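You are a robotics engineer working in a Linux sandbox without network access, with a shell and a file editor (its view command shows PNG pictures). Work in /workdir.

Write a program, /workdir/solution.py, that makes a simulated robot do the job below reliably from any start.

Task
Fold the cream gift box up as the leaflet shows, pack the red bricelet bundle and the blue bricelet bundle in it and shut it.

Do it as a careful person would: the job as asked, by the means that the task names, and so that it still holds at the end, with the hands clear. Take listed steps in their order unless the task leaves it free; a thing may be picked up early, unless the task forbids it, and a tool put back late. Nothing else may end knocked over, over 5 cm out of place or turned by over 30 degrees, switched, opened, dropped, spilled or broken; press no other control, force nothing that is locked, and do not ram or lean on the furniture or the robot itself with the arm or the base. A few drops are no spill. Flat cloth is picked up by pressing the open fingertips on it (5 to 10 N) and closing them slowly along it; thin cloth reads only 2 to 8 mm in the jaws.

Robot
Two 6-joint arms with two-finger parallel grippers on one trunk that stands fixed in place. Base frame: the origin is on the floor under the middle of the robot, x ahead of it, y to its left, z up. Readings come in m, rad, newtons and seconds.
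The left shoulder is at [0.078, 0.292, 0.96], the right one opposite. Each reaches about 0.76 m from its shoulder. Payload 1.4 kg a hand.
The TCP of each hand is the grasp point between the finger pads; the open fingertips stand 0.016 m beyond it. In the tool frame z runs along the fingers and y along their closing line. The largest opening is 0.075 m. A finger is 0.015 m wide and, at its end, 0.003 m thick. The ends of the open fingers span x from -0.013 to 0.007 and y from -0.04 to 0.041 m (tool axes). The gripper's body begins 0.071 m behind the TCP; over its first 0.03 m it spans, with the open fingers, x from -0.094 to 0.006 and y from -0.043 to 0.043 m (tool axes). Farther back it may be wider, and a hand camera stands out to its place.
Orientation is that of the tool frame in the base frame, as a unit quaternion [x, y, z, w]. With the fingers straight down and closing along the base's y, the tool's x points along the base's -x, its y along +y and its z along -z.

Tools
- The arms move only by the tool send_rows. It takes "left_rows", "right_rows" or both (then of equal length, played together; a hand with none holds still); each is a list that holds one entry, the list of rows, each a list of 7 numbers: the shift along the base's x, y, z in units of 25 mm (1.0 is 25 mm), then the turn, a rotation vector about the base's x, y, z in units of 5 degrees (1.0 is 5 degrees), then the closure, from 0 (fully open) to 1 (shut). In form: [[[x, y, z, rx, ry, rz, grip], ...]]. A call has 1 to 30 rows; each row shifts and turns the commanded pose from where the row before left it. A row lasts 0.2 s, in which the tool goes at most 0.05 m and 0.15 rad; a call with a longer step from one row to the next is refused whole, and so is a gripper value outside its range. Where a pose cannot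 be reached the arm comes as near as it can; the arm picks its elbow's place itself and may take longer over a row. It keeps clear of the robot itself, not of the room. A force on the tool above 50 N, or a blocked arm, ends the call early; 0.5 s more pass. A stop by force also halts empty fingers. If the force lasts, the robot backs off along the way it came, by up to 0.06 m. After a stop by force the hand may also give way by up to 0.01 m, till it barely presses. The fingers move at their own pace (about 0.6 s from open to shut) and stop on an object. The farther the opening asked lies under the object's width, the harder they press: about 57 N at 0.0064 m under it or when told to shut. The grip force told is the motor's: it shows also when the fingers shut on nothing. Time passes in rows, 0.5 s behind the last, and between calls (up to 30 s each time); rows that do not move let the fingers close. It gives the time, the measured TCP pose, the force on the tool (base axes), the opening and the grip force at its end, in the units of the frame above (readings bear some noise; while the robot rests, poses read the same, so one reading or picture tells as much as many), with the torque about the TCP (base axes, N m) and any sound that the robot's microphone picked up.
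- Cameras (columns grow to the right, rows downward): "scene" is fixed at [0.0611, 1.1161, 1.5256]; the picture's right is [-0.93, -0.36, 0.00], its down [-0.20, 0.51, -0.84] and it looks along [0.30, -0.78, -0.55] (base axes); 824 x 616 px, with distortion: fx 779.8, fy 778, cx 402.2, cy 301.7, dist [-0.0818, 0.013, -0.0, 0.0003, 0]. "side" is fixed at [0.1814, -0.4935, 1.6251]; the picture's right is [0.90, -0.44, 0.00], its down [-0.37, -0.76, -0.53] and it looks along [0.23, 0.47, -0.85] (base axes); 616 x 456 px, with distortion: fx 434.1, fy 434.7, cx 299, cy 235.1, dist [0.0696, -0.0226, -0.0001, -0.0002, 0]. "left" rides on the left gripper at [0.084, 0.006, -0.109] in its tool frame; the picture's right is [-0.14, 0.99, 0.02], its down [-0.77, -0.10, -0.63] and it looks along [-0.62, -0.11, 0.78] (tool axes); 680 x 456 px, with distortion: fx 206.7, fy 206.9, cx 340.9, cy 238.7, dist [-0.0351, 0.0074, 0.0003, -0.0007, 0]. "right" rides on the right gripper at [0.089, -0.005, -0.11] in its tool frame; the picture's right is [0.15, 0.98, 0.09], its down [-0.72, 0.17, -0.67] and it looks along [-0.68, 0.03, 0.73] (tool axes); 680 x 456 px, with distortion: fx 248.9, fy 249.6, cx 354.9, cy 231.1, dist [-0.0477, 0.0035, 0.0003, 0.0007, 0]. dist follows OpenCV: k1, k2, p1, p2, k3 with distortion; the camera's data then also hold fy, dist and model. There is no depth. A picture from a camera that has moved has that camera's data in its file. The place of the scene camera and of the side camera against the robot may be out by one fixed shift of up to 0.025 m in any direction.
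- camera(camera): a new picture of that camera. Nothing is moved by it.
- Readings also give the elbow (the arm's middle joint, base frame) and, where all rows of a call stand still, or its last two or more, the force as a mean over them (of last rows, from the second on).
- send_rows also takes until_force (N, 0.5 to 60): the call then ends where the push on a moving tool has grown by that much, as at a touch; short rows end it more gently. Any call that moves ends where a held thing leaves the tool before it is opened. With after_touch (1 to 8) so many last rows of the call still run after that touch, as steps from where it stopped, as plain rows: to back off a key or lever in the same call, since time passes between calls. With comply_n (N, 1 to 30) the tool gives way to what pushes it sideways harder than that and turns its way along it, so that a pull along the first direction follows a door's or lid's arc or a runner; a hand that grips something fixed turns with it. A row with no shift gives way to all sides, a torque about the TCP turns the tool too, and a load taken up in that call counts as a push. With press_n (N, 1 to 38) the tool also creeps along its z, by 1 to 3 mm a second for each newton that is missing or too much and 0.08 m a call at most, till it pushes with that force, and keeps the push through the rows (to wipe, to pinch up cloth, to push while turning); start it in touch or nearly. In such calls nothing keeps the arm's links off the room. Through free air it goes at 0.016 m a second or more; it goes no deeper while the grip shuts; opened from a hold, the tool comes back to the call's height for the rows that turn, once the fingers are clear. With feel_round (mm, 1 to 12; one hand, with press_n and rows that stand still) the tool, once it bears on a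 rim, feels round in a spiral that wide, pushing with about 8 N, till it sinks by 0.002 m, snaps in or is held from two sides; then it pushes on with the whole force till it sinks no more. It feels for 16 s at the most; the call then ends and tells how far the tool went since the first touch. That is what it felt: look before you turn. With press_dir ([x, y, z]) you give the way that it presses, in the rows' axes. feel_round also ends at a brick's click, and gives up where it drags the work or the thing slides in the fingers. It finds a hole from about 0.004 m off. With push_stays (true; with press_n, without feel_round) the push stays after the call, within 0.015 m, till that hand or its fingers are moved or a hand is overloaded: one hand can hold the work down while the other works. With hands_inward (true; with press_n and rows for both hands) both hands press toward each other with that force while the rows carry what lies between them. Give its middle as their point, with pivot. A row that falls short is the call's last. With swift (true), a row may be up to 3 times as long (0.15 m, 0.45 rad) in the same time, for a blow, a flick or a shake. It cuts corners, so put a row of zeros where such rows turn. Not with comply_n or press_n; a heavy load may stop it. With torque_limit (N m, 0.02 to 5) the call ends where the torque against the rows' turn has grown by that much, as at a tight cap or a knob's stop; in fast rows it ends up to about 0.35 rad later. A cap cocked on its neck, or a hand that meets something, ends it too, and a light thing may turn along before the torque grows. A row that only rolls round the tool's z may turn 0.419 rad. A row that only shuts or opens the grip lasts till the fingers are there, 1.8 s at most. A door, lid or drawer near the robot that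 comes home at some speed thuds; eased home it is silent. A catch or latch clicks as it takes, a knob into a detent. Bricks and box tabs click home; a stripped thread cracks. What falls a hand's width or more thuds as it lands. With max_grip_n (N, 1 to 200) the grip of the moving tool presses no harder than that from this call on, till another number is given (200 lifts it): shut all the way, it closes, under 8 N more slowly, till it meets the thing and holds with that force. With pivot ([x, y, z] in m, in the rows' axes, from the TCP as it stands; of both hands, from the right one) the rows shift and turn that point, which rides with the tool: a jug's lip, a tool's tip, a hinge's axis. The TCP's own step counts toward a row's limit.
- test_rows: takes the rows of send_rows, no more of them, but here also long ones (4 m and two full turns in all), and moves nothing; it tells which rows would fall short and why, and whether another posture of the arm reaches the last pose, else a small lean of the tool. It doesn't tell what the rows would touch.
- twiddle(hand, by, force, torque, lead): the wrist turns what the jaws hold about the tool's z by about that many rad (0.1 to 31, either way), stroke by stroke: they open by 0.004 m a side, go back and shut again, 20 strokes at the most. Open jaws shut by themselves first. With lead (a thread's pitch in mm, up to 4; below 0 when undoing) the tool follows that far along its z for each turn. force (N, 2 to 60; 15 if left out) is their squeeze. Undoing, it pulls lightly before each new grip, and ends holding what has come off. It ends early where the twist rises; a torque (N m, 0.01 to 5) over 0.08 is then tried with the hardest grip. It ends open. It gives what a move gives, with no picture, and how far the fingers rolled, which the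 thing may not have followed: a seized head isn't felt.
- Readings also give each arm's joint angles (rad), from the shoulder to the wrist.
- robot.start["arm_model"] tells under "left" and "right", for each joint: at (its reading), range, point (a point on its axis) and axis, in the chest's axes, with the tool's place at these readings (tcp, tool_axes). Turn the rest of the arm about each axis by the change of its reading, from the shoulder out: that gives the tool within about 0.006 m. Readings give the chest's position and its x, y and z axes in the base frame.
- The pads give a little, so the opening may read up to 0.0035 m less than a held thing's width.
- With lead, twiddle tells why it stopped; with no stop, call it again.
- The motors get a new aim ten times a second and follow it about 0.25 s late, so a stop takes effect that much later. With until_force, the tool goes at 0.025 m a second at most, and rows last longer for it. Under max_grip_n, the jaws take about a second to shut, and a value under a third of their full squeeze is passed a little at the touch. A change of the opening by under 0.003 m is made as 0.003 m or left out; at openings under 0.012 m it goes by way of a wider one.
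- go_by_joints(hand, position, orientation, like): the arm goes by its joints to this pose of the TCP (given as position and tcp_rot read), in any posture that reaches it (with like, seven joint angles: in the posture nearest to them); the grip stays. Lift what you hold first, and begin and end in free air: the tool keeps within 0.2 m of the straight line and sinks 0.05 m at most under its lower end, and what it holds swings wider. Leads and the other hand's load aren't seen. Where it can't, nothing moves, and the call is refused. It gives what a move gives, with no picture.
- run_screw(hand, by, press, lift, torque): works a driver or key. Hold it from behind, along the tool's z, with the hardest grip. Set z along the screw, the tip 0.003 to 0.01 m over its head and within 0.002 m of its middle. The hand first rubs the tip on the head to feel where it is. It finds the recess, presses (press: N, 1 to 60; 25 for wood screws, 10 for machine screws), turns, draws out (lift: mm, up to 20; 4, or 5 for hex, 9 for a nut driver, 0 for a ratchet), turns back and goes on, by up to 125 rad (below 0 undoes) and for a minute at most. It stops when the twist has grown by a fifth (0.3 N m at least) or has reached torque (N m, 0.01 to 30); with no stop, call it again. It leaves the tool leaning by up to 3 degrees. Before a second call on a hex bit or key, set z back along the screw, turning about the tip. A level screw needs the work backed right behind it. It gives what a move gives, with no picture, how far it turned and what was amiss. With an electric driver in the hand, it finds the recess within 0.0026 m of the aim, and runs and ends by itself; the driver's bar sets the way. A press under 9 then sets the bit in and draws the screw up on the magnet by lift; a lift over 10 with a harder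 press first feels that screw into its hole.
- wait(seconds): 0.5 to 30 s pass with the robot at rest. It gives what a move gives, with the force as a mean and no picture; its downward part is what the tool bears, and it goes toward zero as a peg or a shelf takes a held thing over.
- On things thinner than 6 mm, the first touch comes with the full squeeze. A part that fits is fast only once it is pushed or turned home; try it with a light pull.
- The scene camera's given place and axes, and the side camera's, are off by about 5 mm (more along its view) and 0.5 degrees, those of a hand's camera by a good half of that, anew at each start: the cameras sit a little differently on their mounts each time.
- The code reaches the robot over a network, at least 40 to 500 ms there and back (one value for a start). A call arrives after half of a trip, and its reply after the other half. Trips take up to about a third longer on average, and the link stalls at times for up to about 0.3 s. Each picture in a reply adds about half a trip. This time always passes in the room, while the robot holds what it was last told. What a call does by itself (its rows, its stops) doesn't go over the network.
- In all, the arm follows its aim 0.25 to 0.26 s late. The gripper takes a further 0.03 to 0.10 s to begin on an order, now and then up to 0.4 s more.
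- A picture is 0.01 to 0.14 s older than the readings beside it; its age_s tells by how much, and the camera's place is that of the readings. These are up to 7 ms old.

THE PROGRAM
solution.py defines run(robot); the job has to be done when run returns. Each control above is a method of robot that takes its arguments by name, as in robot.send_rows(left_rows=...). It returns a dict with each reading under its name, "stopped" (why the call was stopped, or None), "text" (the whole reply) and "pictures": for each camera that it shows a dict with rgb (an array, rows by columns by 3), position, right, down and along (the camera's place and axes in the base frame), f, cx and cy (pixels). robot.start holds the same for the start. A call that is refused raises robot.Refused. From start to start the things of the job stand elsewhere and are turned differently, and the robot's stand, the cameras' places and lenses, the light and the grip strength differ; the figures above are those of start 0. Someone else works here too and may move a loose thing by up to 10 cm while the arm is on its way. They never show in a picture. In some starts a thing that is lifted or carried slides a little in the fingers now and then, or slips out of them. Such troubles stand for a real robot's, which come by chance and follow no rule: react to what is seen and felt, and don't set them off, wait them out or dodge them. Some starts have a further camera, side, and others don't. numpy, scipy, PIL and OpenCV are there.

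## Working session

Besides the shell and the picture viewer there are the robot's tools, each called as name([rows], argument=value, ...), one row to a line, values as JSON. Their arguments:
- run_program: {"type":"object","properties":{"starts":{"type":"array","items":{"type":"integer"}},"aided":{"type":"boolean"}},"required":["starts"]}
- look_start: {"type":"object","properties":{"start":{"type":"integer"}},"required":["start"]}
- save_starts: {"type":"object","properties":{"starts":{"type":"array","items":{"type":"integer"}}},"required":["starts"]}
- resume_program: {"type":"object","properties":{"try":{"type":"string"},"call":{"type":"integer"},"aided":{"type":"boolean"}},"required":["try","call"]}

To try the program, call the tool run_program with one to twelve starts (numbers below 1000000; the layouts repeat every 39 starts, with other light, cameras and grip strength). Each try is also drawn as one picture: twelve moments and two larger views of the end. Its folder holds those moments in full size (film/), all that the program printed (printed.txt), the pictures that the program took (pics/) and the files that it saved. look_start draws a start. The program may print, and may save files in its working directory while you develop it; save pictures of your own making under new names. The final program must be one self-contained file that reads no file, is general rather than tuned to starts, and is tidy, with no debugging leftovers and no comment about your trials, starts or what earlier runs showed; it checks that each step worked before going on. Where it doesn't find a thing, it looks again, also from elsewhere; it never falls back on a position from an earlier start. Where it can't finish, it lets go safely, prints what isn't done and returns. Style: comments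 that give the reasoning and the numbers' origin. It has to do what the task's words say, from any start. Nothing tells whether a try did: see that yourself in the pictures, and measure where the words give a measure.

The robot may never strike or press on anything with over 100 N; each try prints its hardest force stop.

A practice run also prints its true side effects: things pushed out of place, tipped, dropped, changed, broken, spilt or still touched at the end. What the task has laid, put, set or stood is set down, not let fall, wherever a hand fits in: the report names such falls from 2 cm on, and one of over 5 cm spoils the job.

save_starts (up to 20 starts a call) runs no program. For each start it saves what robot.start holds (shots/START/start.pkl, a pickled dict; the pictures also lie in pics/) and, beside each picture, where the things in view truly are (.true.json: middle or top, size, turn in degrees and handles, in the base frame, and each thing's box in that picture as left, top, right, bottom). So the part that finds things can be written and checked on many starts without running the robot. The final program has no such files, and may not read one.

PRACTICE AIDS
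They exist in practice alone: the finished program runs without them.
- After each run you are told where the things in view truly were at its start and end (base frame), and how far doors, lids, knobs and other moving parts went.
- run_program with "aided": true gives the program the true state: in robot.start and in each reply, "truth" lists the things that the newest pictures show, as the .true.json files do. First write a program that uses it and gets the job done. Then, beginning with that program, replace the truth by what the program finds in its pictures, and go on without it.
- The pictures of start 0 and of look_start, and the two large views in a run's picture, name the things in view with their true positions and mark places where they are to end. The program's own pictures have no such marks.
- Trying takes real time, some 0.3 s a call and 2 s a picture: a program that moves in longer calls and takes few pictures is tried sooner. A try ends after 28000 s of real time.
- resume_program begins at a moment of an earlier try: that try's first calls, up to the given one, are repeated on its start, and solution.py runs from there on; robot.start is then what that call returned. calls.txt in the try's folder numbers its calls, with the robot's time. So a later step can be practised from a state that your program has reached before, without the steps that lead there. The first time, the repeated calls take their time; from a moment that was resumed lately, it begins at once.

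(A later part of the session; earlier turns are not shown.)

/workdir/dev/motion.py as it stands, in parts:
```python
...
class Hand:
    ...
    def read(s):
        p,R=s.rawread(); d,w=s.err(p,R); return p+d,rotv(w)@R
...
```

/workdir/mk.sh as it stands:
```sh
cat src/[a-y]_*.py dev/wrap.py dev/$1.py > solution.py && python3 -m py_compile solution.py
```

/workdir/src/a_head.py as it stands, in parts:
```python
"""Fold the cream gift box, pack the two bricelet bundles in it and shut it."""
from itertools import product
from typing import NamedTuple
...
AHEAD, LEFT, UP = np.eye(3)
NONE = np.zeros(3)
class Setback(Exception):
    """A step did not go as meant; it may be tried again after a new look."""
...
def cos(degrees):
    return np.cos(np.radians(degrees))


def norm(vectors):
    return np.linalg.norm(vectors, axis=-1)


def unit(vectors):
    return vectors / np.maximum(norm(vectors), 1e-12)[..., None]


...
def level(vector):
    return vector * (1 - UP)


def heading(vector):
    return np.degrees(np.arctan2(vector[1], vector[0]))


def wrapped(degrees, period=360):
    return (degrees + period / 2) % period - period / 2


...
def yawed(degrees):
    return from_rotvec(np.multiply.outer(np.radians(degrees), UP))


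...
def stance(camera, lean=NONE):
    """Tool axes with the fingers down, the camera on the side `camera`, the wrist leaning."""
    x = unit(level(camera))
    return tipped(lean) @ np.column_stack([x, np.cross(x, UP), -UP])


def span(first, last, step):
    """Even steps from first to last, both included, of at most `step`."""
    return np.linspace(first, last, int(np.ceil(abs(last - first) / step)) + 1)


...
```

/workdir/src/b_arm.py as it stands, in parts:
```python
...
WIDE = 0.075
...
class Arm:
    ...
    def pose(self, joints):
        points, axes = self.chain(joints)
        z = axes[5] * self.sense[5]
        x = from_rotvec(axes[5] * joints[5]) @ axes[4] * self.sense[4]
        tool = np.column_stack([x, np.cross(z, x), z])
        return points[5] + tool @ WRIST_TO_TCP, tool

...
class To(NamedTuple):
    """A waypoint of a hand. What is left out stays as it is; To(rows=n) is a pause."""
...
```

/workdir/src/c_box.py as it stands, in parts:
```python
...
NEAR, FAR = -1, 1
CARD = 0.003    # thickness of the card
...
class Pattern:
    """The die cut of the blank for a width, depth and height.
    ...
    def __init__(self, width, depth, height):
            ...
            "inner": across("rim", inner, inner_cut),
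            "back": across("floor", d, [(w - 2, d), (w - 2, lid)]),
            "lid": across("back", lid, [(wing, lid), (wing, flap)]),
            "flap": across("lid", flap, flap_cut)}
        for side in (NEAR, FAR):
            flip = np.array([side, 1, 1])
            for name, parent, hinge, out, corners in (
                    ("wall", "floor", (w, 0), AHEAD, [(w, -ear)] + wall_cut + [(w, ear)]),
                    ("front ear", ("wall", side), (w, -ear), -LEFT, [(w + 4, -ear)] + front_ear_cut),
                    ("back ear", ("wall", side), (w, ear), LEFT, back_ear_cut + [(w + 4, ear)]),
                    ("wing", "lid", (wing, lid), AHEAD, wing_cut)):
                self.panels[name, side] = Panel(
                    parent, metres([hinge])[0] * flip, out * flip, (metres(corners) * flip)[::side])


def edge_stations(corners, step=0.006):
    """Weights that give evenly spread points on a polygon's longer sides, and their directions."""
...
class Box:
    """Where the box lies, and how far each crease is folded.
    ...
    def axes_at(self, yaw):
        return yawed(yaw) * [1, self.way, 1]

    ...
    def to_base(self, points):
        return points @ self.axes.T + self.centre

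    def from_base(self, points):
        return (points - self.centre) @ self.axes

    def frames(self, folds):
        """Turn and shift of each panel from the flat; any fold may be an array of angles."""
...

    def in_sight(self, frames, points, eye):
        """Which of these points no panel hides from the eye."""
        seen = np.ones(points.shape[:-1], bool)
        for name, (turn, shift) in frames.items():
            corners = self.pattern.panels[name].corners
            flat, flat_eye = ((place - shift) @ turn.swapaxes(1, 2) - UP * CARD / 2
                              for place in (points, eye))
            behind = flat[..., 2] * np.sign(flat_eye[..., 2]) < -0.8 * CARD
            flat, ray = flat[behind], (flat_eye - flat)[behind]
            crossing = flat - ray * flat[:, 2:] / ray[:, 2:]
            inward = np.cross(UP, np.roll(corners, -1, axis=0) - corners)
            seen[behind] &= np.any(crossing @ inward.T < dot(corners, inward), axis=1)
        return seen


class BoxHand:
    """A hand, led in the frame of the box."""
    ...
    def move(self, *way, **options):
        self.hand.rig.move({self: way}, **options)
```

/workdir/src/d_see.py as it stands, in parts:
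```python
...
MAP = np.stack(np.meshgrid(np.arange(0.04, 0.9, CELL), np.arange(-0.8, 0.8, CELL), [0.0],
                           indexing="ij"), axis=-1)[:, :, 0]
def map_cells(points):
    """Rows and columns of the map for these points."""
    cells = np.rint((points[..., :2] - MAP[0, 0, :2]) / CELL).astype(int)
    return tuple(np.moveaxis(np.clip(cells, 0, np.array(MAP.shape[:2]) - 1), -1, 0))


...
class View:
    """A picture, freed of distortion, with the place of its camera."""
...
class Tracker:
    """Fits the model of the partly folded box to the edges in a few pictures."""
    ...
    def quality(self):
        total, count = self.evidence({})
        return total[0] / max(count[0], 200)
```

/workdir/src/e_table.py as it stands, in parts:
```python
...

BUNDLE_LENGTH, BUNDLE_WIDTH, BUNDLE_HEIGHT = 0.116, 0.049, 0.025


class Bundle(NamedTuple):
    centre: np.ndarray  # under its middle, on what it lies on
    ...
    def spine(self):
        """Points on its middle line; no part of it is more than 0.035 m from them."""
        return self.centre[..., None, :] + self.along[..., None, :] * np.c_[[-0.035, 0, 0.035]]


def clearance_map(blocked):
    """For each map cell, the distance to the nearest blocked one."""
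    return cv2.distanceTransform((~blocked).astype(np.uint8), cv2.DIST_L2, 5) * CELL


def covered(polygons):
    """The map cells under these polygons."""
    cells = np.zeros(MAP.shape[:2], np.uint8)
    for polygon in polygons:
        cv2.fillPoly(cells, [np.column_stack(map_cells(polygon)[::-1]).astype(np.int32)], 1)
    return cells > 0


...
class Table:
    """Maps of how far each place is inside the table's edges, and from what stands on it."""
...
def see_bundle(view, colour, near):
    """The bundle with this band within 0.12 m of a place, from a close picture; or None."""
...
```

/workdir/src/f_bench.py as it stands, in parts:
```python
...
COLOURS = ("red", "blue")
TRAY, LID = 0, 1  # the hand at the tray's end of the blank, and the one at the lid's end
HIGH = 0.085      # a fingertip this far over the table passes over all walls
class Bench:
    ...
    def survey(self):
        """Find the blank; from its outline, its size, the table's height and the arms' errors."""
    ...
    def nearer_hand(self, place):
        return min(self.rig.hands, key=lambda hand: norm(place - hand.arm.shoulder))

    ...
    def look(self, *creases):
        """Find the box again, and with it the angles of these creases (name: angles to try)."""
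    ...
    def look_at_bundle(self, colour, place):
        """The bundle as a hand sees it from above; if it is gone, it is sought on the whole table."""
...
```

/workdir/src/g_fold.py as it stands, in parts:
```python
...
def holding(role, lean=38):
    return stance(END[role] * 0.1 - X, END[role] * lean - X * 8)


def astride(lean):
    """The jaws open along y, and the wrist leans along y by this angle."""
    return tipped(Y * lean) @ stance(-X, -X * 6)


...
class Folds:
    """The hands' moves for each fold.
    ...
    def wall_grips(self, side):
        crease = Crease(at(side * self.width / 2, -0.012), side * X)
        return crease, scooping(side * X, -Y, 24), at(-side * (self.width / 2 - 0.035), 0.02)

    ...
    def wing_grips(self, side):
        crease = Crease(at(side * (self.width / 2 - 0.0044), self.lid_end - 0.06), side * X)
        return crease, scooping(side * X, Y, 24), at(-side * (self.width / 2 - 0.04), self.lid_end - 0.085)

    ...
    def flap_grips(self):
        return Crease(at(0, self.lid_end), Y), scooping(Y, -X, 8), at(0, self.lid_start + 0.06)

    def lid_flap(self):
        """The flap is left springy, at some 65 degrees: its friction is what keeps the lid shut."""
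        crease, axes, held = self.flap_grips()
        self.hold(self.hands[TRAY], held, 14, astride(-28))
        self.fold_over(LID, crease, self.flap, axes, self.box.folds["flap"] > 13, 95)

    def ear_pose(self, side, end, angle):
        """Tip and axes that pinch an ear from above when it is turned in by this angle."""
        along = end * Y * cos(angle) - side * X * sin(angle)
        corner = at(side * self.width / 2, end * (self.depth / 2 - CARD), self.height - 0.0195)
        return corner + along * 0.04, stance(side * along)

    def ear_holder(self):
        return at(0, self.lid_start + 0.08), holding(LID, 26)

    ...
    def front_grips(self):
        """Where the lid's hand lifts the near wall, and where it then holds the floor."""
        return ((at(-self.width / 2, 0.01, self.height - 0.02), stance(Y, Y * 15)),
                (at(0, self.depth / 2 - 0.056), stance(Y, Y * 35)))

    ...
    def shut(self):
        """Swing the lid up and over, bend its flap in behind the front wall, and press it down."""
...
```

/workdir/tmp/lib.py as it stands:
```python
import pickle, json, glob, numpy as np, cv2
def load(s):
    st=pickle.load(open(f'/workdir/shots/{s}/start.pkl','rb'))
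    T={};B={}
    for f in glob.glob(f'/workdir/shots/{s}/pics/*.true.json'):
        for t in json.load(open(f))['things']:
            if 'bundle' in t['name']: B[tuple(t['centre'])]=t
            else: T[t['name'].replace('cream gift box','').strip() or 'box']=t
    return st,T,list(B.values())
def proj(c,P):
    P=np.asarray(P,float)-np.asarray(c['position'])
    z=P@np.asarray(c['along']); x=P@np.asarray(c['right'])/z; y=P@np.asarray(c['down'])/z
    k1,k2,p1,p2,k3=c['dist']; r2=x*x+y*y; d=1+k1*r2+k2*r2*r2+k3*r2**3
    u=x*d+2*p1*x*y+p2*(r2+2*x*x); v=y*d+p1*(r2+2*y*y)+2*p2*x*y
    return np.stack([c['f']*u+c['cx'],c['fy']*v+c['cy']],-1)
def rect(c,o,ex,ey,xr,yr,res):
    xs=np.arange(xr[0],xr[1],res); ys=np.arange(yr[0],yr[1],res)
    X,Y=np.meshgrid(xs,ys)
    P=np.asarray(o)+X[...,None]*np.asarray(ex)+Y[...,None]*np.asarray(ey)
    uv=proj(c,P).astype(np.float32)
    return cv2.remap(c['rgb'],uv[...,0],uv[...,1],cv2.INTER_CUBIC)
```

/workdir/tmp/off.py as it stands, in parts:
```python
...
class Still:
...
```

```bash
cd /workdir && cat > src/h_job.py <<'E'
# --------------------------------------------------------------------------------------
# The job
# --------------------------------------------------------------------------------------

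class Step(NamedTuple):
    name: str
    act: object       # makes the moves
    done: object      # tells, after a look, whether they worked
    creases: list     # the creases to measure in that look, with the angles they may have
    poses: list       # (role, tip, axes): the poses that are hardest to reach
    rests: list       # places that need the table under them
    room: np.ndarray  # places that have to be free of other things


class Planner:
    """Chooses where the box is to lie for each step: it is too long for any one place to do."""

    SHIFT_COST = 0.4   # sliding the box is worth it for this much less strain

    def __init__(self, bench, steps):
        self.bench, self.steps = bench, steps
        grid = np.array(list(product(span(0.28, 0.56, 0.01), span(-0.32, 0.14, 0.02), span(-30, 30, 5))))
        self.centres = grid * [1, bench.box.way, 0] + UP * bench.table.height
        self.yaws = grid[:, 2]
        self.costs = [self.cost(step, self.centres, self.yaws) for step in steps]

    def placed(self, points, centres, yaws):
        return centres[..., None, :] + np.array(points) @ self.bench.box.axes_at(yaws).swapaxes(-1, -2)

    def cost(self, step, centres, yaws):
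        box, table = self.bench.box, self.bench.table
        turns = box.axes_at(yaws)
        cost = 0.15 * (yaws / 30)**2
        for role, tip, axes in step.poses:
            cost += self.bench.hands[role].hand.strain(centres + turns @ tip, turns @ axes * [1, box.way, 1])
        inside = table.inside[map_cells(self.placed(step.rests, centres, yaws))].min(axis=1)
        free = table.free[map_cells(self.placed(step.room, centres, yaws))].min(axis=1)
        return cost + 4 * np.maximum(0, 1 - inside / 0.03)**2 + 10 * np.maximum(0, 1 - free / 0.02)**2

    def plan(self, first):
        """Centre and yaw for each step from `first` on; None for as long as the box may stay."""
        box = self.bench.box
        centres, yaws = np.vstack([self.centres, box.centre]), np.r_[self.yaws, box.yaw]
        to_go = [np.zeros(len(yaws))]
        for step, cost in zip(self.steps[first:][::-1], self.costs[first:][::-1]):
            cost = np.r_[cost, self.cost(step, centres[-1:], yaws[-1:])]
            to_go.append(cost + np.minimum(to_go[-1], to_go[-1].min() + self.SHIFT_COST))
        choice, plan = -1, []
        for cost in to_go[:0:-1]:
            if cost[choice] > cost.min() + self.SHIFT_COST:
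                choice = cost.argmin()
            plan.append((centres[choice], yaws[choice]))
        return plan


class Job(Bench):

    def list_steps(self):
        """The leaflet's steps, with the packing put in before the lid is shut."""
        box, folds = self.box, Folds(self)
        flat = edge_stations(box.pattern.outline, 0.015)[0] @ box.pattern.outline
        flat = np.vstack([flat, box.pattern.outline])
        walled = flat.copy()
        tray = flat[:, 1] < folds.lid_start + 0.005
        walled[tray, 0] = np.clip(flat[tray, 0], -box.width / 2 - 0.02, box.width / 2 + 0.02)
        locked = np.maximum(walled, at(-1, -box.depth / 2 - 0.02))
        middles = [NONE, at(0, folds.lid_start + 0.06)]
        steps = []

        def add(name, act, done, creases, poses, rests, room):
            low = [tip for _, tip, _ in poses if tip[2] < 0.02]
            steps.append(Step(name, act, done, creases, poses, middles + rests, np.vstack([room, *rests, *low])))

        def within(name, low, high):
            return lambda: low <= box.folds[name] <= high

        def add_panel(name, act, crease_name, grips, role, height, low, high, room, further=()):
            crease, axes, held = grips
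            add(name, act, within(crease_name, low, high), [{crease_name: span(0, 120, 2)}, *further],
                [(role, crease.at(height, 0), axes), (1 - role, held, holding(1 - role))],
                [held, crease.at(height + 0.02, 0)], room)

        for side, name in ((NEAR, "near"), (FAR, "far")):
            add_panel(f"the {name} side wall up", partial(folds.wall, side), ("wall", side),
                      folds.wall_grips(side), TRAY, box.height, 84, 120, flat,
                      [{(ear, side): span(-60, 30, 5)} for ear in ("front ear", "back ear")])
        for side, end in ((FAR, 1), (NEAR, 1), (NEAR, -1), (FAR, -1)):
            ear = "back ear" if end > 0 else "front ear", side
            add(f"a {ear[0]} in", partial(folds.ear, side, end), within(ear, 82, 120), [{ear: span(-60, 120, 3)}],
                [(TRAY, *folds.ear_pose(side, end, angle)) for angle in (10, 165)] + [(LID, *folds.ear_holder())],
                [], walled)
        wall, floor = folds.front_grips()
        front = [{"front": span(0, 96, 8), "rim": span(0, 90, 30), "inner": span(0, 105, 21)},
                 {"front": span(0, 96, 2)}]
        at_rim = TRAY, folds.rim, astride(0)
        add("the front wall up", folds.bend_front,
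            lambda: box.folds["front"] > 15 and box.folds["rim"] + box.folds["inner"] > 45, front,
            [(LID, *wall), (LID, *floor), (TRAY, folds.front.at(2 * box.height + 0.03, 0), astride(-45)),
             (TRAY, folds.front.at(1.7 * box.height, 90), astride(-5))], [wall[0]], walled)
        add("the inner wall's tabs home", folds.lock_front, lambda: self.rig.clicks >= 2, front,
            [(LID, *floor), at_rim], [folds.rim], walled)
        lid = [{"back": span(0, 30, 3), "lid": span(-21, 12, 3)}, {"flap": span(0, 120, 2)}]
        add("the back wall up", folds.bend_back, lambda: True, lid,
            [at_rim, (LID, at(0, folds.lid_end + box.height + 0.01), astride(45)),
             (LID, at(0, box.depth / 2, box.height + box.depth), astride(45))], [folds.rim], locked)
        add_panel("the lid's flap in", folds.lid_flap, "flap", folds.flap_grips(), LID, folds.flap, 52, 120, locked)
        for side, name in ((NEAR, "near"), (FAR, "far")):
            add_panel(f"the lid's {name} wing in", partial(folds.lid_wing, side), ("wing", side),
                      folds.wing_grips(side), LID, folds.wing, 88, 120, locked)
        for colour in COLOURS:
            add(f"the {colour} bundle packed", partial(self.pack, colour), lambda c=colour: c not in self.bundles, [],
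                [(role, at(0.03, 0, 0.06), stance(END[role], END[role] * 10)) for role in (TRAY, LID)], [], locked)
        add("the lid shut", folds.shut, lambda: box.folds["back"] + box.folds["lid"] > 172,
            [{"back": span(0, 90, 15), "lid": span(0, 96, 6)}],
            [at_rim, (LID, at(0, folds.lid_end + 0.02), astride(45)),
             (LID, at(0, 0, box.height + 0.07), astride(55)),
             (TRAY, at(0, -box.depth / 2, box.height + 0.1), astride(5))], [folds.rim], locked)
        return steps

    def grips(self, centre, yaw):
        """A place for each hand to press on while it slides the box to this pose."""
        box = self.box
        lid_start = box.depth / 2 + box.height
        places = [at(-0.015, 0.01), at(-0.015, lid_start + 0.06)]
        if max(box.folds.values()) < 5:
            places = [at(x, y) for x in (-0.05, 0, 0.05)
                      for y in span(-lid_start - 0.02, lid_start + box.depth, 0.04)]
        places = np.array(places)
        track = np.array([box.to_base(places), places @ box.axes_at(yaw).T + centre])
        costs = [np.sum(own.hand.strain(track, self.sliding(own.hand))
                        + 20 * (self.table.inside[map_cells(track)] < 0.02), axis=0) for own in self.hands]
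        # Side by side, 0.2 m apart, the hands have a good lever and are out of each other's way.
        apart = ((track[:, None, :, 1] - track[:, :, None, 1]) * box.way).min(axis=0)
        lever = norm(places[None] - places[:, None])
        cost = (costs[0][:, None] + costs[1][None] + (np.maximum(0, 0.12 - apart) / 0.05)**2
                + ((lever - 0.22) / 0.1)**2)
        return places[list(np.unravel_index(cost.argmin(), cost.shape))]

    @staticmethod
    def sliding(hand):
        return stance(hand.outward * 0.5 - AHEAD, hand.outward * 32 - AHEAD * 8)

    def next_stage(self, centre, yaw):
        """Poses for one slide toward a goal that keeps the box on the table and off other things."""
        box, table = self.box, self.table
        corners = box.footprint()
        middle = corners.mean(axis=0)
        here, goal = box.to_base(middle), centre + box.axes_at(yaw) @ middle
        direct = here + (goal - here) * min(1, 0.16 / max(norm(goal - here), 1e-6))
        parts = np.linspace(0, 1, 7)
        best = np.inf, None
        for x, y, share in product(span(-0.08, 0.08, 0.02), span(-0.08, 0.08, 0.02), (1, 0.5, 0)):
            yaws = box.yaw + parts * share * np.clip(yaw - box.yaw, -35, 35)
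            middles = here + np.outer(parts, direct + [x, y, 0] - here)
            track = middles[:, None] + (corners - middle) @ box.axes_at(yaws).swapaxes(1, 2)
            free = table.free[map_cells(track)]
            crowding = np.maximum(0, 0.012 - free).sum(axis=1)
            overhang = np.maximum(0, 0.04 - table.inside[map_cells(middles)])
            cost = (norm(middles[-1] - goal) + np.radians(abs(yaw - yaws[-1])) * 0.25
                    + 20 * (crowding.max() - crowding[0] + overhang.max() - overhang[0]))
            if cost < best[0]:
                best = cost, (middles - box.axes_at(yaws) @ middle, yaws, track.reshape(-1, 3))
        return best[1]

    def slide(self, centres, yaws):
        """Press two fingertips on the card and lead it through these poses."""
        box = self.box
        grips = dict(zip((own.hand for own in self.hands), self.grips(centres[-1], yaws[-1])))
        tracks = {hand: centres + box.axes_at(yaws) @ grip for hand, grip in grips.items()}
        self.rig.move({hand: [To(track[0] + UP * 0.015, self.sliding(hand), 0.0, over=track[0, 2] + HIGH,
                                 finger=NONE)] for hand, track in tracks.items()}, speed=0.15)
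        # The card rubs on the table with about 0.4 of the push.
        self.rig.move({hand: [To(track[0], rows=3), To(push=-UP * 5)]
                       + [To(place, push=unit(place - before) * 2 - UP * 5, rows=3)
                          for before, place in zip(track, track[1:])] for hand, track in tracks.items()})
        box.centre, box.yaw = centres[-1], yaws[-1]
        self.rig.move({hand: [To(hand.tip, push=NONE, rows=3), To(hand.tip + UP * HIGH)] for hand in tracks})

    def make_ready(self, planner, index):
        """Bring the box to where this step can be done, after moving bundles out of the way."""
        box = self.box
        for _ in range(8):
            plan = planner.plan(index)
            rooms = [planner.placed(step.room, *pose) for step, pose in zip(planner.steps[index:], plan)]
            centre, yaw = plan[0]
            there = norm(centre - box.centre) < 0.006 and abs(yaw - box.yaw) < 2
            if not there:
                centres, yaws, swept = self.next_stage(centre, yaw)
                rooms[0] = np.vstack([rooms[0], swept])
            in_the_way = [colour for colour, bundle in self.bundles.items()
                          if norm(level(rooms[0][:, None] - bundle.spine())).min() < 0.05]
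            if in_the_way:
                self.put_aside(in_the_way[0], np.vstack(rooms))
            elif there:
                return
            else:
                self.slide(centres, yaws)
            self.look()

    def gripping(self, hand, bundle, height=0.0):
        """Strain and axes of the best way to take a bundle across its band from above."""
        best = np.inf, None
        home = unit(level(hand.arm.shoulder - bundle.centre))
        across = np.cross(UP, bundle.along)
        for camera, lean, roll in product((1, -1), (0, 10, 20, 28), (0, 5)):
            # A lean along the bundle leaves the pads flat on its sides; one across it does not.
            axes = stance(bundle.along * camera, bundle.along * lean * np.sign(home @ bundle.along)
                          + across * roll * np.sign(home @ across))
            strain = hand.strain(bundle.centre[None] + UP * height, axes)[0] + (lean / 45)**2 + roll / 20
            if strain < best[0]:
                best = strain, axes
        return best

    def rake(self, hand, bundle):
        """Draw a bundle that lies too far out toward the shoulder, with a finger set behind it."""
        home = unit(level(hand.arm.shoulder - bundle.centre))
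        across = np.cross(UP, bundle.along)
        pull, half = (across, BUNDLE_WIDTH / 2) if abs(home @ across) > 0.4 else (bundle.along, BUNDLE_LENGTH / 2)
        pull = pull * np.sign(home @ pull)
        camera = np.cross(UP, pull)
        axes = stance(camera * np.sign(camera @ home), home * 32)
        behind = bundle.centre - pull * (half + 0.03) + UP * 0.008
        hand.move(To(behind, axes, 0.0, over=behind[2] + 0.06, finger=NONE), speed=0.15)
        hand.move(To(behind + pull * 0.11), To(behind + pull * 0.09), To(behind + pull * 0.09 + UP * 0.07), speed=0.04)

    def pick(self, colour):
        """Take a bundle, gently. Gives the hand and the bundle as it lay."""
        for _ in range(5):
            bundle = self.bundles[colour] = self.look_at_bundle(colour, self.bundles[colour].centre)
            hand = self.nearer_hand(bundle.centre)
            strain, axes = self.gripping(hand, bundle)
            if strain > 1.2:
                self.rake(hand, bundle)
                continue
            grip = bundle.centre + UP * GRIP_HEIGHT
            hand.move(To(grip + UP * 0.07, axes, WIDE, over=grip[2] + HIGH, finger=NONE), To(rows=1), speed=0.15)
            # It may have been moved while the hand was on its way.
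            seen = see_bundle(View(self.rig, hand.name), colour, bundle.centre)
            if not seen or norm(seen.centre - bundle.centre) > 0.007 or abs(seen.along @ bundle.along) < cos(7):
                continue
            hand.move(To(grip), speed=0.06)
            hand.move(To(jaws=0.0, rows=1), To(rows=8), max_grip_n=GRIP_FORCE)
            NOTE("grip", hand.opening * 1000)
            if self.holds(hand):
                return hand, Bundle(level(hand.tip) + UP * bundle.centre[2], bundle.along)
            self.let_go(hand)
        raise Setback(f"the {colour} bundle could not be taken")

    @staticmethod
    def holds(hand):
        return abs(hand.opening - BUNDLE_WIDTH) < 0.008

    def let_go(self, hand):
        hand.move(To(jaws=BUNDLE_WIDTH + 0.008, rows=1), To(rows=3))
        hand.move(To(level(hand.aim) + UP * (self.table.height + HIGH)), speed=0.05, max_grip_n=200)

    def carry(self, hand, bundle, goal):
        """Carry the held bundle as low as the box allows, set it down at the goal and let go."""
        start, axes = hand.aim, hand.axes
        end = goal.centre + UP * GRIP_HEIGHT
        parts = np.linspace(0, 1, 21)
        path = start + np.outer(parts, end - start)
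        swing = wrapped(heading(goal.along) - heading(bundle.along), 180)
        swing = min((swing - 180, swing, swing + 180), key=lambda swing: abs(swing) / 1000
                    + hand.strain(path, yawed(parts * swing) @ axes).max())
        # Each place on the way has to clear what is within the bundle's reach of it.
        edges = self.box.to_base(self.box.edges(self.box.frames(self.box.folds))[0][0])
        tops = np.where(norm(level(path[:, None] - edges)) < 0.11, edges[:, 2], self.table.height).max(axis=1)
        path[:, 2] = tops + 0.012 + GRIP_HEIGHT
        way = [To(place, yawed(part * swing) @ axes) for place, part in zip(path, parts)]
        try:
            hand.move(*way, To(rows=1), speed=0.07)
            hand.move(To(hand.aim + 0.8 * level(end - hand.tip)), To(rows=1))
            NOTE("above", hand.opening * 1000)
            hand.move(To(level(hand.aim) + UP * (end[2] - 0.002)), To(rows=1), speed=0.04)
            NOTE("down", hand.opening * 1000)
        finally:
            self.let_go(hand)

    def put_aside(self, colour, needed):
        """Lay a bundle down where it is farthest from all places that are still needed."""
        hand, bundle = self.pick(colour)
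        blocked = covered([self.box.to_base(self.box.pattern.outline)])
        others = [other.spine() for name, other in self.bundles.items() if name != colour]
        blocked[map_cells(np.vstack([needed, *others]))] = True
        blocked = cv2.morphologyEx(blocked.astype(np.uint8), cv2.MORPH_CLOSE, np.ones((61, 61))) > 0
        room = np.minimum.reduce([clearance_map(blocked), self.table.inside + 0.01, self.table.free])
        places = MAP[::3, ::3].reshape(-1, 3) + UP * self.table.height
        reach = norm(level(places - hand.arm.shoulder))
        places = places[(reach > 0.25) & (reach < 0.46) & (places[:, 0] > 0.27) & (places @ hand.outward > 0)]
        best = -np.inf, None
        for along in yawed(np.arange(0, 180, 15)) @ AHEAD:
            merit = (np.minimum(room[map_cells(Bundle(places, along).spine())].min(axis=1), 0.09)
                     - 0.05 * norm(places - bundle.centre) + 0.003 * abs(along @ bundle.along))
            if merit.max() > best[0]:
                best = merit.max(), Bundle(places[merit.argmax()], along)
        self.bundles[colour] = best[1]
        self.carry(hand, bundle, best[1])

    def pack(self, colour):
        """Lay a bundle lengthwise in the tray, clear of the side wall where a wing is to go."""
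        box = self.box
        hand, bundle = self.pick(colour)
        side = FAR if hand is self.hands[TRAY].hand else NEAR
        self.carry(hand, bundle, Bundle(box.to_base(at(side * (0.25 * box.width - 0.007), 0.006, CARD)), box.axes @ Y))
        del self.bundles[colour]

    def do_step(self, planner, index):
        step = planner.steps[index]
        for _ in range(3):
            self.make_ready(planner, index)
            step.act()
            self.look(*step.creases)
            if step.done():
                return True
        return False


E
python3 - <<'E'
p='/workdir/src/a_head.py'; s=open(p).read()
s=s.replace("from itertools","from functools import partial\nfrom itertools"); open(p,'w').write(s)
p='/workdir/src/e_table.py'; s=open(p).read()
s=s.replace("0.116, 0.049, 0.025\n","0.116, 0.049, 0.025\nGRIP_HEIGHT = 0.004  # of the fingertips over the bundle's underside\nGRIP_FORCE = 5.0     # soft food is dented from about 7 N\n"); open(p,'w').write(s)
p='/workdir/src/c_box.py'; s=open(p).read()
s=s.replace('''    def in_sight(''','''    def footprint(self):
        """Points on the table under the box's edges, in the box frame."""
        return level(self.edges(self.frames(self.folds))[0][0, ::2])

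    def in_sight('''); open(p,'w').write(s)
E
cat > tmp/t4.py <<'E'
from off import *
class TB: pass
for s in [int(a) for a in sys.argv[1:]] or range(39):
    st,T,B=load(s); o,yaw,size,inside,free,B=pickle.load(open(f'lay{s}.pkl','rb'))
    j=Job(Still(st)); j.box=Box(Pattern(*size),o,yaw); j.hands=[BoxHand(h,j.box) for h in j.rig.hands[::-j.box.way]]
    j.table=TB(); j.table.inside,j.table.free,j.table.height=inside,free,o[2]; t=time.time()
    S=j.list_steps(); P=Planner(j,S); pl=P.plan(0); txt=''; last=None
    for x,(c,y) in zip(S,pl):
        k=f' ({c[0]*100:.0f},{c[1]*100:.0f},{y:.0f})'; txt+=(k if k!=last else '')+str(min(9,int(P.cost(x,c[None],np.array([y]))[0]*5))); last=k
    print(s,txt)
E
cd tmp && time python3 -W ignore t4.py
```

```text
0  (45,8,37)1 (38,-6,-10)0 (38,-6,10)31 (41,-2,0)00000010000
1  (43,6,0)0 (40,-18,-5)0100000000 (40,-2,0)0000
2  (37,9,39)1 (41,-16,0)0000000000 (40,-2,0)0000
3  (40,-20,5)200000 (41,-14,-5)00000 (39,-2,0)0000
4  (51,-6,-5)0 (41,26,10)00 (45,12,0)0000000 (50,32,0)0 (40,0,0)0000
5  (42,-4,10)0 (40,-18,-5)0100000000 (37,-4,-5)0000
6  (43,4,-30)0 (40,22,0)00000 (39,4,5)000000000
7  (41,-16,0)10000000000 (39,-2,0)0000
8  (41,-16,0)10000000000 (40,0,0)0000
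9  (40,-2,5)1 (40,-16,0)0000000000 (39,-2,0)0000
10  (46,6,0)0 (39,-26,0)00000 (44,-10,0)00000 (39,-2,0)0000
11  (38,-1,19)0 (40,-16,0)0000000000 (39,-2,0)0000
12  (46,2,4)1 (41,-22,-5)00000 (40,-2,-5)000000000
13  (45,-5,19)0 (40,-16,0)0000000000 (40,-2,0)0000
14  (48,11,14)0 (40,-24,-5)00000 (39,-4,-5)000010000
15  (44,-6,0)0 (39,-24,-5)00000 (44,-14,-5)00000 (40,-2,0)0000
16  (46,6,0)0 (39,-24,-5)00 (45,-12,0)00000000 (40,-2,0)0000
17  (42,-10,0)0 (39,26,0)00000 (39,2,5)000000000
18  (42,-4,0)0 (40,-16,0)0000000000 (39,-2,0)0000
19  (42,8,15)00 (41,16,0)000000000 (40,2,0)0000
20  (42,16,0)00000000000 (38,-4,0)0000
21  (41,-16,0)00000000000 (39,-2,0)0000
22  (42,8,0)0 (39,-28,0)00000 (40,-16,-5)00000 (39,-2,0)0000
23  (44,7,9)0 (40,-16,0)0000000000 (39,-2,0)0000
24  (56,7,41)1 (41,-22,0)00000 (45,-12,-5)00000 (39,-2,0)0000
25  (43,-10,26)0 (40,-16,0)0000000000 (39,-2,0)0000
26  (45,-2,8)0 (40,-22,0)00000 (39,-4,-5)000000000
27  (42,-6,0)0 (39,-24,0)00000 (39,-2,-5)000010000
28  (46,-8,0)0 (40,24,5)000 (44,12,0)0000000 (40,2,0)0000
29  (50,8,0)0 (41,-24,-5)00000 (43,-12,-10)00000 (40,-2,0)0000
30  (41,-16,0)10000000000 (39,-2,0)0000
31  (41,-16,0)10000000000 (40,-2,0)0000
32  (47,-10,7)0 (39,-26,0)00000 (39,-4,-5)000000000
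33  (40,1,11)0 (40,-16,0)0000000000 (39,-2,0)0000
34  (50,-2,5)0 (42,-16,0)000000000 (48,-32,0)0 (46,-4,10)0 (41,0,0)000
35  (41,-16,0)10000000000 (39,-2,0)0000
36  (43,-6,0)0 (39,-26,-5)00000 (43,-14,-5)00000 (40,-2,0)0000
37  (47,-4,0)0 (40,-16,0)000000000 (45,-32,0)0 (41,-2,0)0000
38  (44,-16,20)0 (38,-18,0)100000000 (42,-32,0)0 (41,0,5)0000
real	0m44.727s
user	0m39.873s
sys	0m4.173s
```

```bash
cd /workdir && sed -i 's|cost = 0.15 \* (yaws / 30)\*\*2|cost = 0.1 * (yaws / 30)**2 + (yaws / 28)**4|' src/h_job.py && cat > dev/x2.py <<'E'
import copy
USE_TRUTH=True; RESUME=None; LAST=99
TR=open('trace.txt','w'); SEEN={}; LOOKS=[]; J=None
def ints(v): return ','.join(str(int(round(x))) for x in np.ravel(v))
def tname(k):
    if isinstance(k,tuple): return ('left ' if k[1]*J.box.way<0 else 'right ')+{'wall':'side','wing':'lid wing'}.get(k[0],k[0])
    return {'front':'front wall','rim':'wall top','inner':'inner wall','back':'back wall','flap':'lid flap'}.get(k,k)
def short(k): return (('n' if k[1]<0 else 'f')+{'wall':'W','wing':'G','front ear':'FE','back ear':'BE'}[k[0]]) if isinstance(k,tuple) else k
def tfolds(): return {k:SPY.T[tname(k)]['now'] for k in J.box.folds if tname(k) in SPY.T}
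def mine(p): return J.g[0]+yawed(J.g[1])@(np.array(p)-J.g[2])
def tpose():
    b=SPY.T['box']; return mine([*b['centre'][:2],J.g[2][2]]),J.box.yaw+wrapped(b['yaw']+J.g[1]-J.box.yaw,180)
def NOTE(tag,*vals):
    t=f'#{SPY.n} {tag} '+' '.join(ints(v) if np.ndim(v) else v if isinstance(v,str) else f'{v:.3g}' for v in vals)
    if SPY.T and J.box:
        f={k:v for k,v in tfolds().items() if abs(v-SEEN.get(k,0))>2}; SEEN.update(f); c,y=tpose()
        t+=' | '+' '.join(f'{short(k)}={v:.0f}' for k,v in f.items())+f" | d{ints(J.box.from_base(c)[:2]*1000)},{y-J.box.yaw:.0f}"+(f" t{SPY.T['box']['tilt']}" if SPY.T['box']['tilt'] else '')
    if tag!='look': t+=' | '+' '.join(ints(h.tip*1000) for h in J.hands)
    print(t,file=TR,flush=True)
class DevJob(Job):
    def look(s,*creases):
        b=s.box; rec=dict(n=SPY.n,centre=b.centre,yaw=b.yaw,folds=dict(b.folds),creases=creases); q=0; V=None
        try: V=Job.look(s,*creases); q=Tracker(b,V).quality()
        except Setback:
            if not(USE_TRUTH and SPY.T): raise
        finally:
            LOOKS.append(rec); ks=dict.fromkeys(k for c in creases for k in c)
            NOTE('look',f'q{q:.2f}',[*b.centre[:2]*1000,b.yaw],*[f'{short(k)}~{b.folds[k]:.0f}' for k in ks])
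            if SPY.T: rec.update(tf=tfolds(),tp=tpose())
        if USE_TRUTH and SPY.T:
            b.folds.update(tfolds()); c,y=tpose()
            if norm(c-b.centre)>.005 or abs(y-b.yaw)>2: b.centre,b.yaw=c,y
        return V
def main(robot):
    global J
    first=0
    if RESUME:
        fs=[pickle.load(open(f'/workdir/runs/{RESUME}/{f}','rb')) for f in os.listdir(f'/workdir/runs/{RESUME}') if f.startswith('state')]
        d=min(fs,key=lambda d:abs(d['time']-robot.start['time'])); SPY.n=d['n']; first=d['index']; SPY.T={**d['T'],**SPY.T} if SPY.T else {}
        J=DevJob(robot); restore(J,d)
    else:
        J=DevJob(robot); J.survey(); b=J.box; J.g=None
        if SPY.T:
            t=SPY.T['box']; v=np.subtract(SPY.T['lid']['centre'],t['centre']); J.g=(b.centre.copy(),wrapped(b.yaw-heading(v)+90,180),np.array([*t['centre'][:2],t['foot_top_z'][0]]))
            NOTE('survey',b.pattern.size*1000,np.array(t['size'][:2])*1000,*J.rig.fixed_cameras,*[min(([*(mine(t['centre'])-x.centre)[:2]*1000,wrapped(t['yaw']+J.g[1]-heading(x.along),180)] for t in SPY.B),key=norm) for x in J.bundles.values()])
    P=Planner(J,J.list_steps())
    try:
        for i in range(first,min(LAST,len(P.steps))):
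            pickle.dump(dict(snapshot(J),time=J.rig.reply['time'],n=SPY.n,index=i,T=SPY.T),open(f'state{i}.pkl','wb'))
            print(f'== {i} {P.steps[i].name} #{SPY.n}',file=TR)
            if not J.do_step(P,i): print('FAILED',i,P.steps[i].name); break
        else: print('ALL DONE')
    finally: pickle.dump(LOOKS,open('looks.pkl','wb'))
E
cat >> dev/wrap.py <<'E'
def snapshot(J):
    b=J.box
    return dict(hands=[{k:v for k,v in vars(h).items() if k not in('rig','arm')} for h in J.rig.hands],fixed=J.rig.fixed_cameras,clicks=J.rig.clicks,size=b.pattern.size,box={k:getattr(b,k) for k in('centre','yaw','way','folds')},table=vars(J.table),bundles={k:tuple(v) for k,v in J.bundles.items()},g=J.g)
def restore(J,d):
    for h,x in zip(J.rig.hands,d['hands']): vars(h).update(x)
    J.rig.fixed_cameras,J.rig.clicks,J.g=d['fixed'],d['clicks'],d['g']
    J.box=Box(Pattern(*d['size']),NONE,0); vars(J.box).update(d['box']); J.hands=[BoxHand(h,J.box) for h in J.rig.hands[::-J.box.way]]
    J.table=Table.__new__(Table); vars(J.table).update(d['table']); J.bundles={k:Bundle(*v) for k,v in d['bundles'].items()}
E
sh mk.sh x2
```

```text
(no output)
```

run_program(starts=[9], aided=true)

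```text
start 9: the program ran to its end; ended at 148 s after 67 calls; force stops 0; side effects: none; picture: runs/067_start9/film.png
truly, at the start (base frame, m): cream gift box middle [0.405, -0.016, 0.738], turned 6.0 degrees; bricelet bundle middle [0.553, -0.382, 0.749], turned -113.0 degrees; cream gift box inside top [0.405, -0.015, 0.739], turned 6.0 degrees; bricelet bundle middle [0.401, 0.48, 0.749], turned -152.0 degrees; cream gift box lid middle [0.384, 0.196, 0.738], turned to 0.0 degrees (shut 90.0, open 0.0); cream gift box left lid wing middle [0.293, 0.191, 0.738], turned to 0.0 degrees (shut 90.0, open 0.0); cream gift box back wall middle [0.394, 0.093, 0.738], turned to -0.0 degrees (shut 90.0, open 0.0); cream gift box left back ear middle [0.294, 0.082, 0.738], turned to 0.0 degrees (shut 90.0, open 0.0); cream gift box lid flap middle [0.375, 0.296, 0.738], turned to 0.0 degrees (shut 90.0, open 0.0); cream gift box right lid wing middle [0.475, 0.209, 0.738], turned to 0.0 degrees (shut 90.0, open 0.0); cream gift box right back ear middle [0.495, 0.102, 0.738], turned to 0.0 degrees (shut 90.0, open 0.0); cream gift box left side middle [0.304, -0.026, 0.738], turned to -0.0 degrees (shut 90.0, open 0.0); cream gift box right side middle [0.506, -0.007, 0.738], turned to -0.0 degrees (shut 90.0, open 0.0); cream gift box front wall middle [0.416, -0.125, 0.738], turned to -0.0 degrees (shut 90.0, open 0.0); cream gift box left front ear middle [0.315, -0.134, 0.738], turned to -0.0 degrees (shut 90.0, open 0.0); cream gift box inner wall middle [0.421, -0.182, 0.738], turned to -0.0 degrees (shut 90.0, open 0.0)
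truly, at the end (base frame, m): cream gift box middle [0.405, -0.016, 0.738], turned 6.0 degrees; bricelet bundle middle [0.553, -0.382, 0.749], turned -113.0 degrees; cream gift box inside top [0.405, -0.015, 0.739], turned 6.0 degrees; bricelet bundle middle [0.401, 0.48, 0.749], turned -152.0 degrees; cream gift box lid flap middle [0.375, 0.296, 0.738], turned to 0.0 degrees (shut 90.0, open 0.0); cream gift box inner wall middle [0.421, -0.182, 0.738], turned to -0.0 degrees (shut 90.0, open 0.0); cream gift box wall top middle [0.419, -0.154, 0.738], turned to -0.0 degrees (shut 90.0, open 0.0); cream gift box front wall middle [0.416, -0.125, 0.738], turned to -0.0 degrees (shut 90.0, open 0.0); cream gift box right front ear middle [0.516, -0.114, 0.738], turned to -0.0 degrees (shut 90.0, open 0.0); cream gift box right lid wing middle [0.475, 0.209, 0.738], turned to 0.0 degrees (shut 90.0, open 0.0); cream gift box lid middle [0.384, 0.196, 0.738], turned to 0.0 degrees (shut 90.0, open 0.0); cream gift box left front ear middle [0.315, -0.134, 0.738], turned to -0.0 degrees (shut 90.0, open 0.0); cream gift box left lid wing middle [0.293, 0.191, 0.738], turned to 0.0 degrees (shut 90.0, open 0.0); lid middle [0.614, 0.764, 0.838], turned -87.0 degrees; leaflet middle [0.719, 0.275, 0.869], turned -79.0 degrees; tea tin middle [0.614, 0.764, 0.79], turned -87.0 degrees
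truly, parts that move: cream gift box lid turns from 90 (shut) to 0 (open) degrees: 0 at the start, 0 to 0 on the way, 0 at the end; cream gift box left lid wing turns from 90 (shut) to 0 (open) degrees: 0 at the start, 0 to 0 on the way, 0 at the end; cream gift box back wall turns from 90 (shut) to 0 (open) degrees: -0 at the start, -0 to -0 on the way, -0 at the end; cream gift box left back ear turns from 90 (shut) to 0 (open) degrees: 0 at the start, 0 to 0 on the way, 0 at the end; cream gift box lid flap turns from 90 (shut) to 0 (open) degrees: 0 at the start, 0 to 0 on the way, 0 at the end; cream gift box right lid wing turns from 90 (shut) to 0 (open) degrees: 0 at the start, 0 to 0 on the way, 0 at the end; cream gift box right back ear turns from 90 (shut) to 0 (open) degrees: 0 at the start, 0 to 0 on the way, 0 at the end; cream gift box left side turns from 90 (shut) to 0 (open) degrees: -0 at the start, -0 to -0 on the way, -0 at the end
  ~~~~^^^^^
  File "solution.py", line 1903, in main
    NOTE('survey',b.pattern.size*1000,np.array(t['size'][:2])*1000,*J.rig.fixed_cameras,*[min(([*(mine(t['centre'])-x.centre)[:2]*1000,wrapped(t['yaw']+J.g[1]-heading(x.along),180)] for t in SPY.B),key=norm) for x in J.bundles.values()])
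    ~~~~^^^^^^^^^^^^^^^^^^^^^^^^^^^^^^^^^^^^^^^^^^^^^^^^^^^^^^^^^^^^^^^^^^^^^^^^^^^^^^^^^^^^^^^^^^^^^^^^^^^^^^^^^^^^^^^^^^^^^^^^^^^^^^^^^^^^^^^^^^^^^^^^^^^^^^^^^^^^^^^^^^^^^^^^^^^^^^^^^^^^^^^^^^^^^^^^^^^^^^^^^^^^^^^^^^^^^^^^^^^^^^^^^^^^^
  File "solution.py", line 1874, in NOTE
    f={k:v for k,v in tfolds().items() if abs(v-SEEN.get(k,0))>2}; SEEN.update(f); c,y=tpose()
                      ~~~~~~^^
  File "solution.py", line 1867, in tfolds
    def tfolds(): return {k:SPY.T[tname(k)]['now'] for k in J.box.folds if tname(k) in SPY.T}
                            ~~~~~~~~~~~~~~~^^^^^^^
KeyError: 'now'
```

```bash
cd /workdir && cat runs/067*/trace.txt
```

```text
(no output)
```

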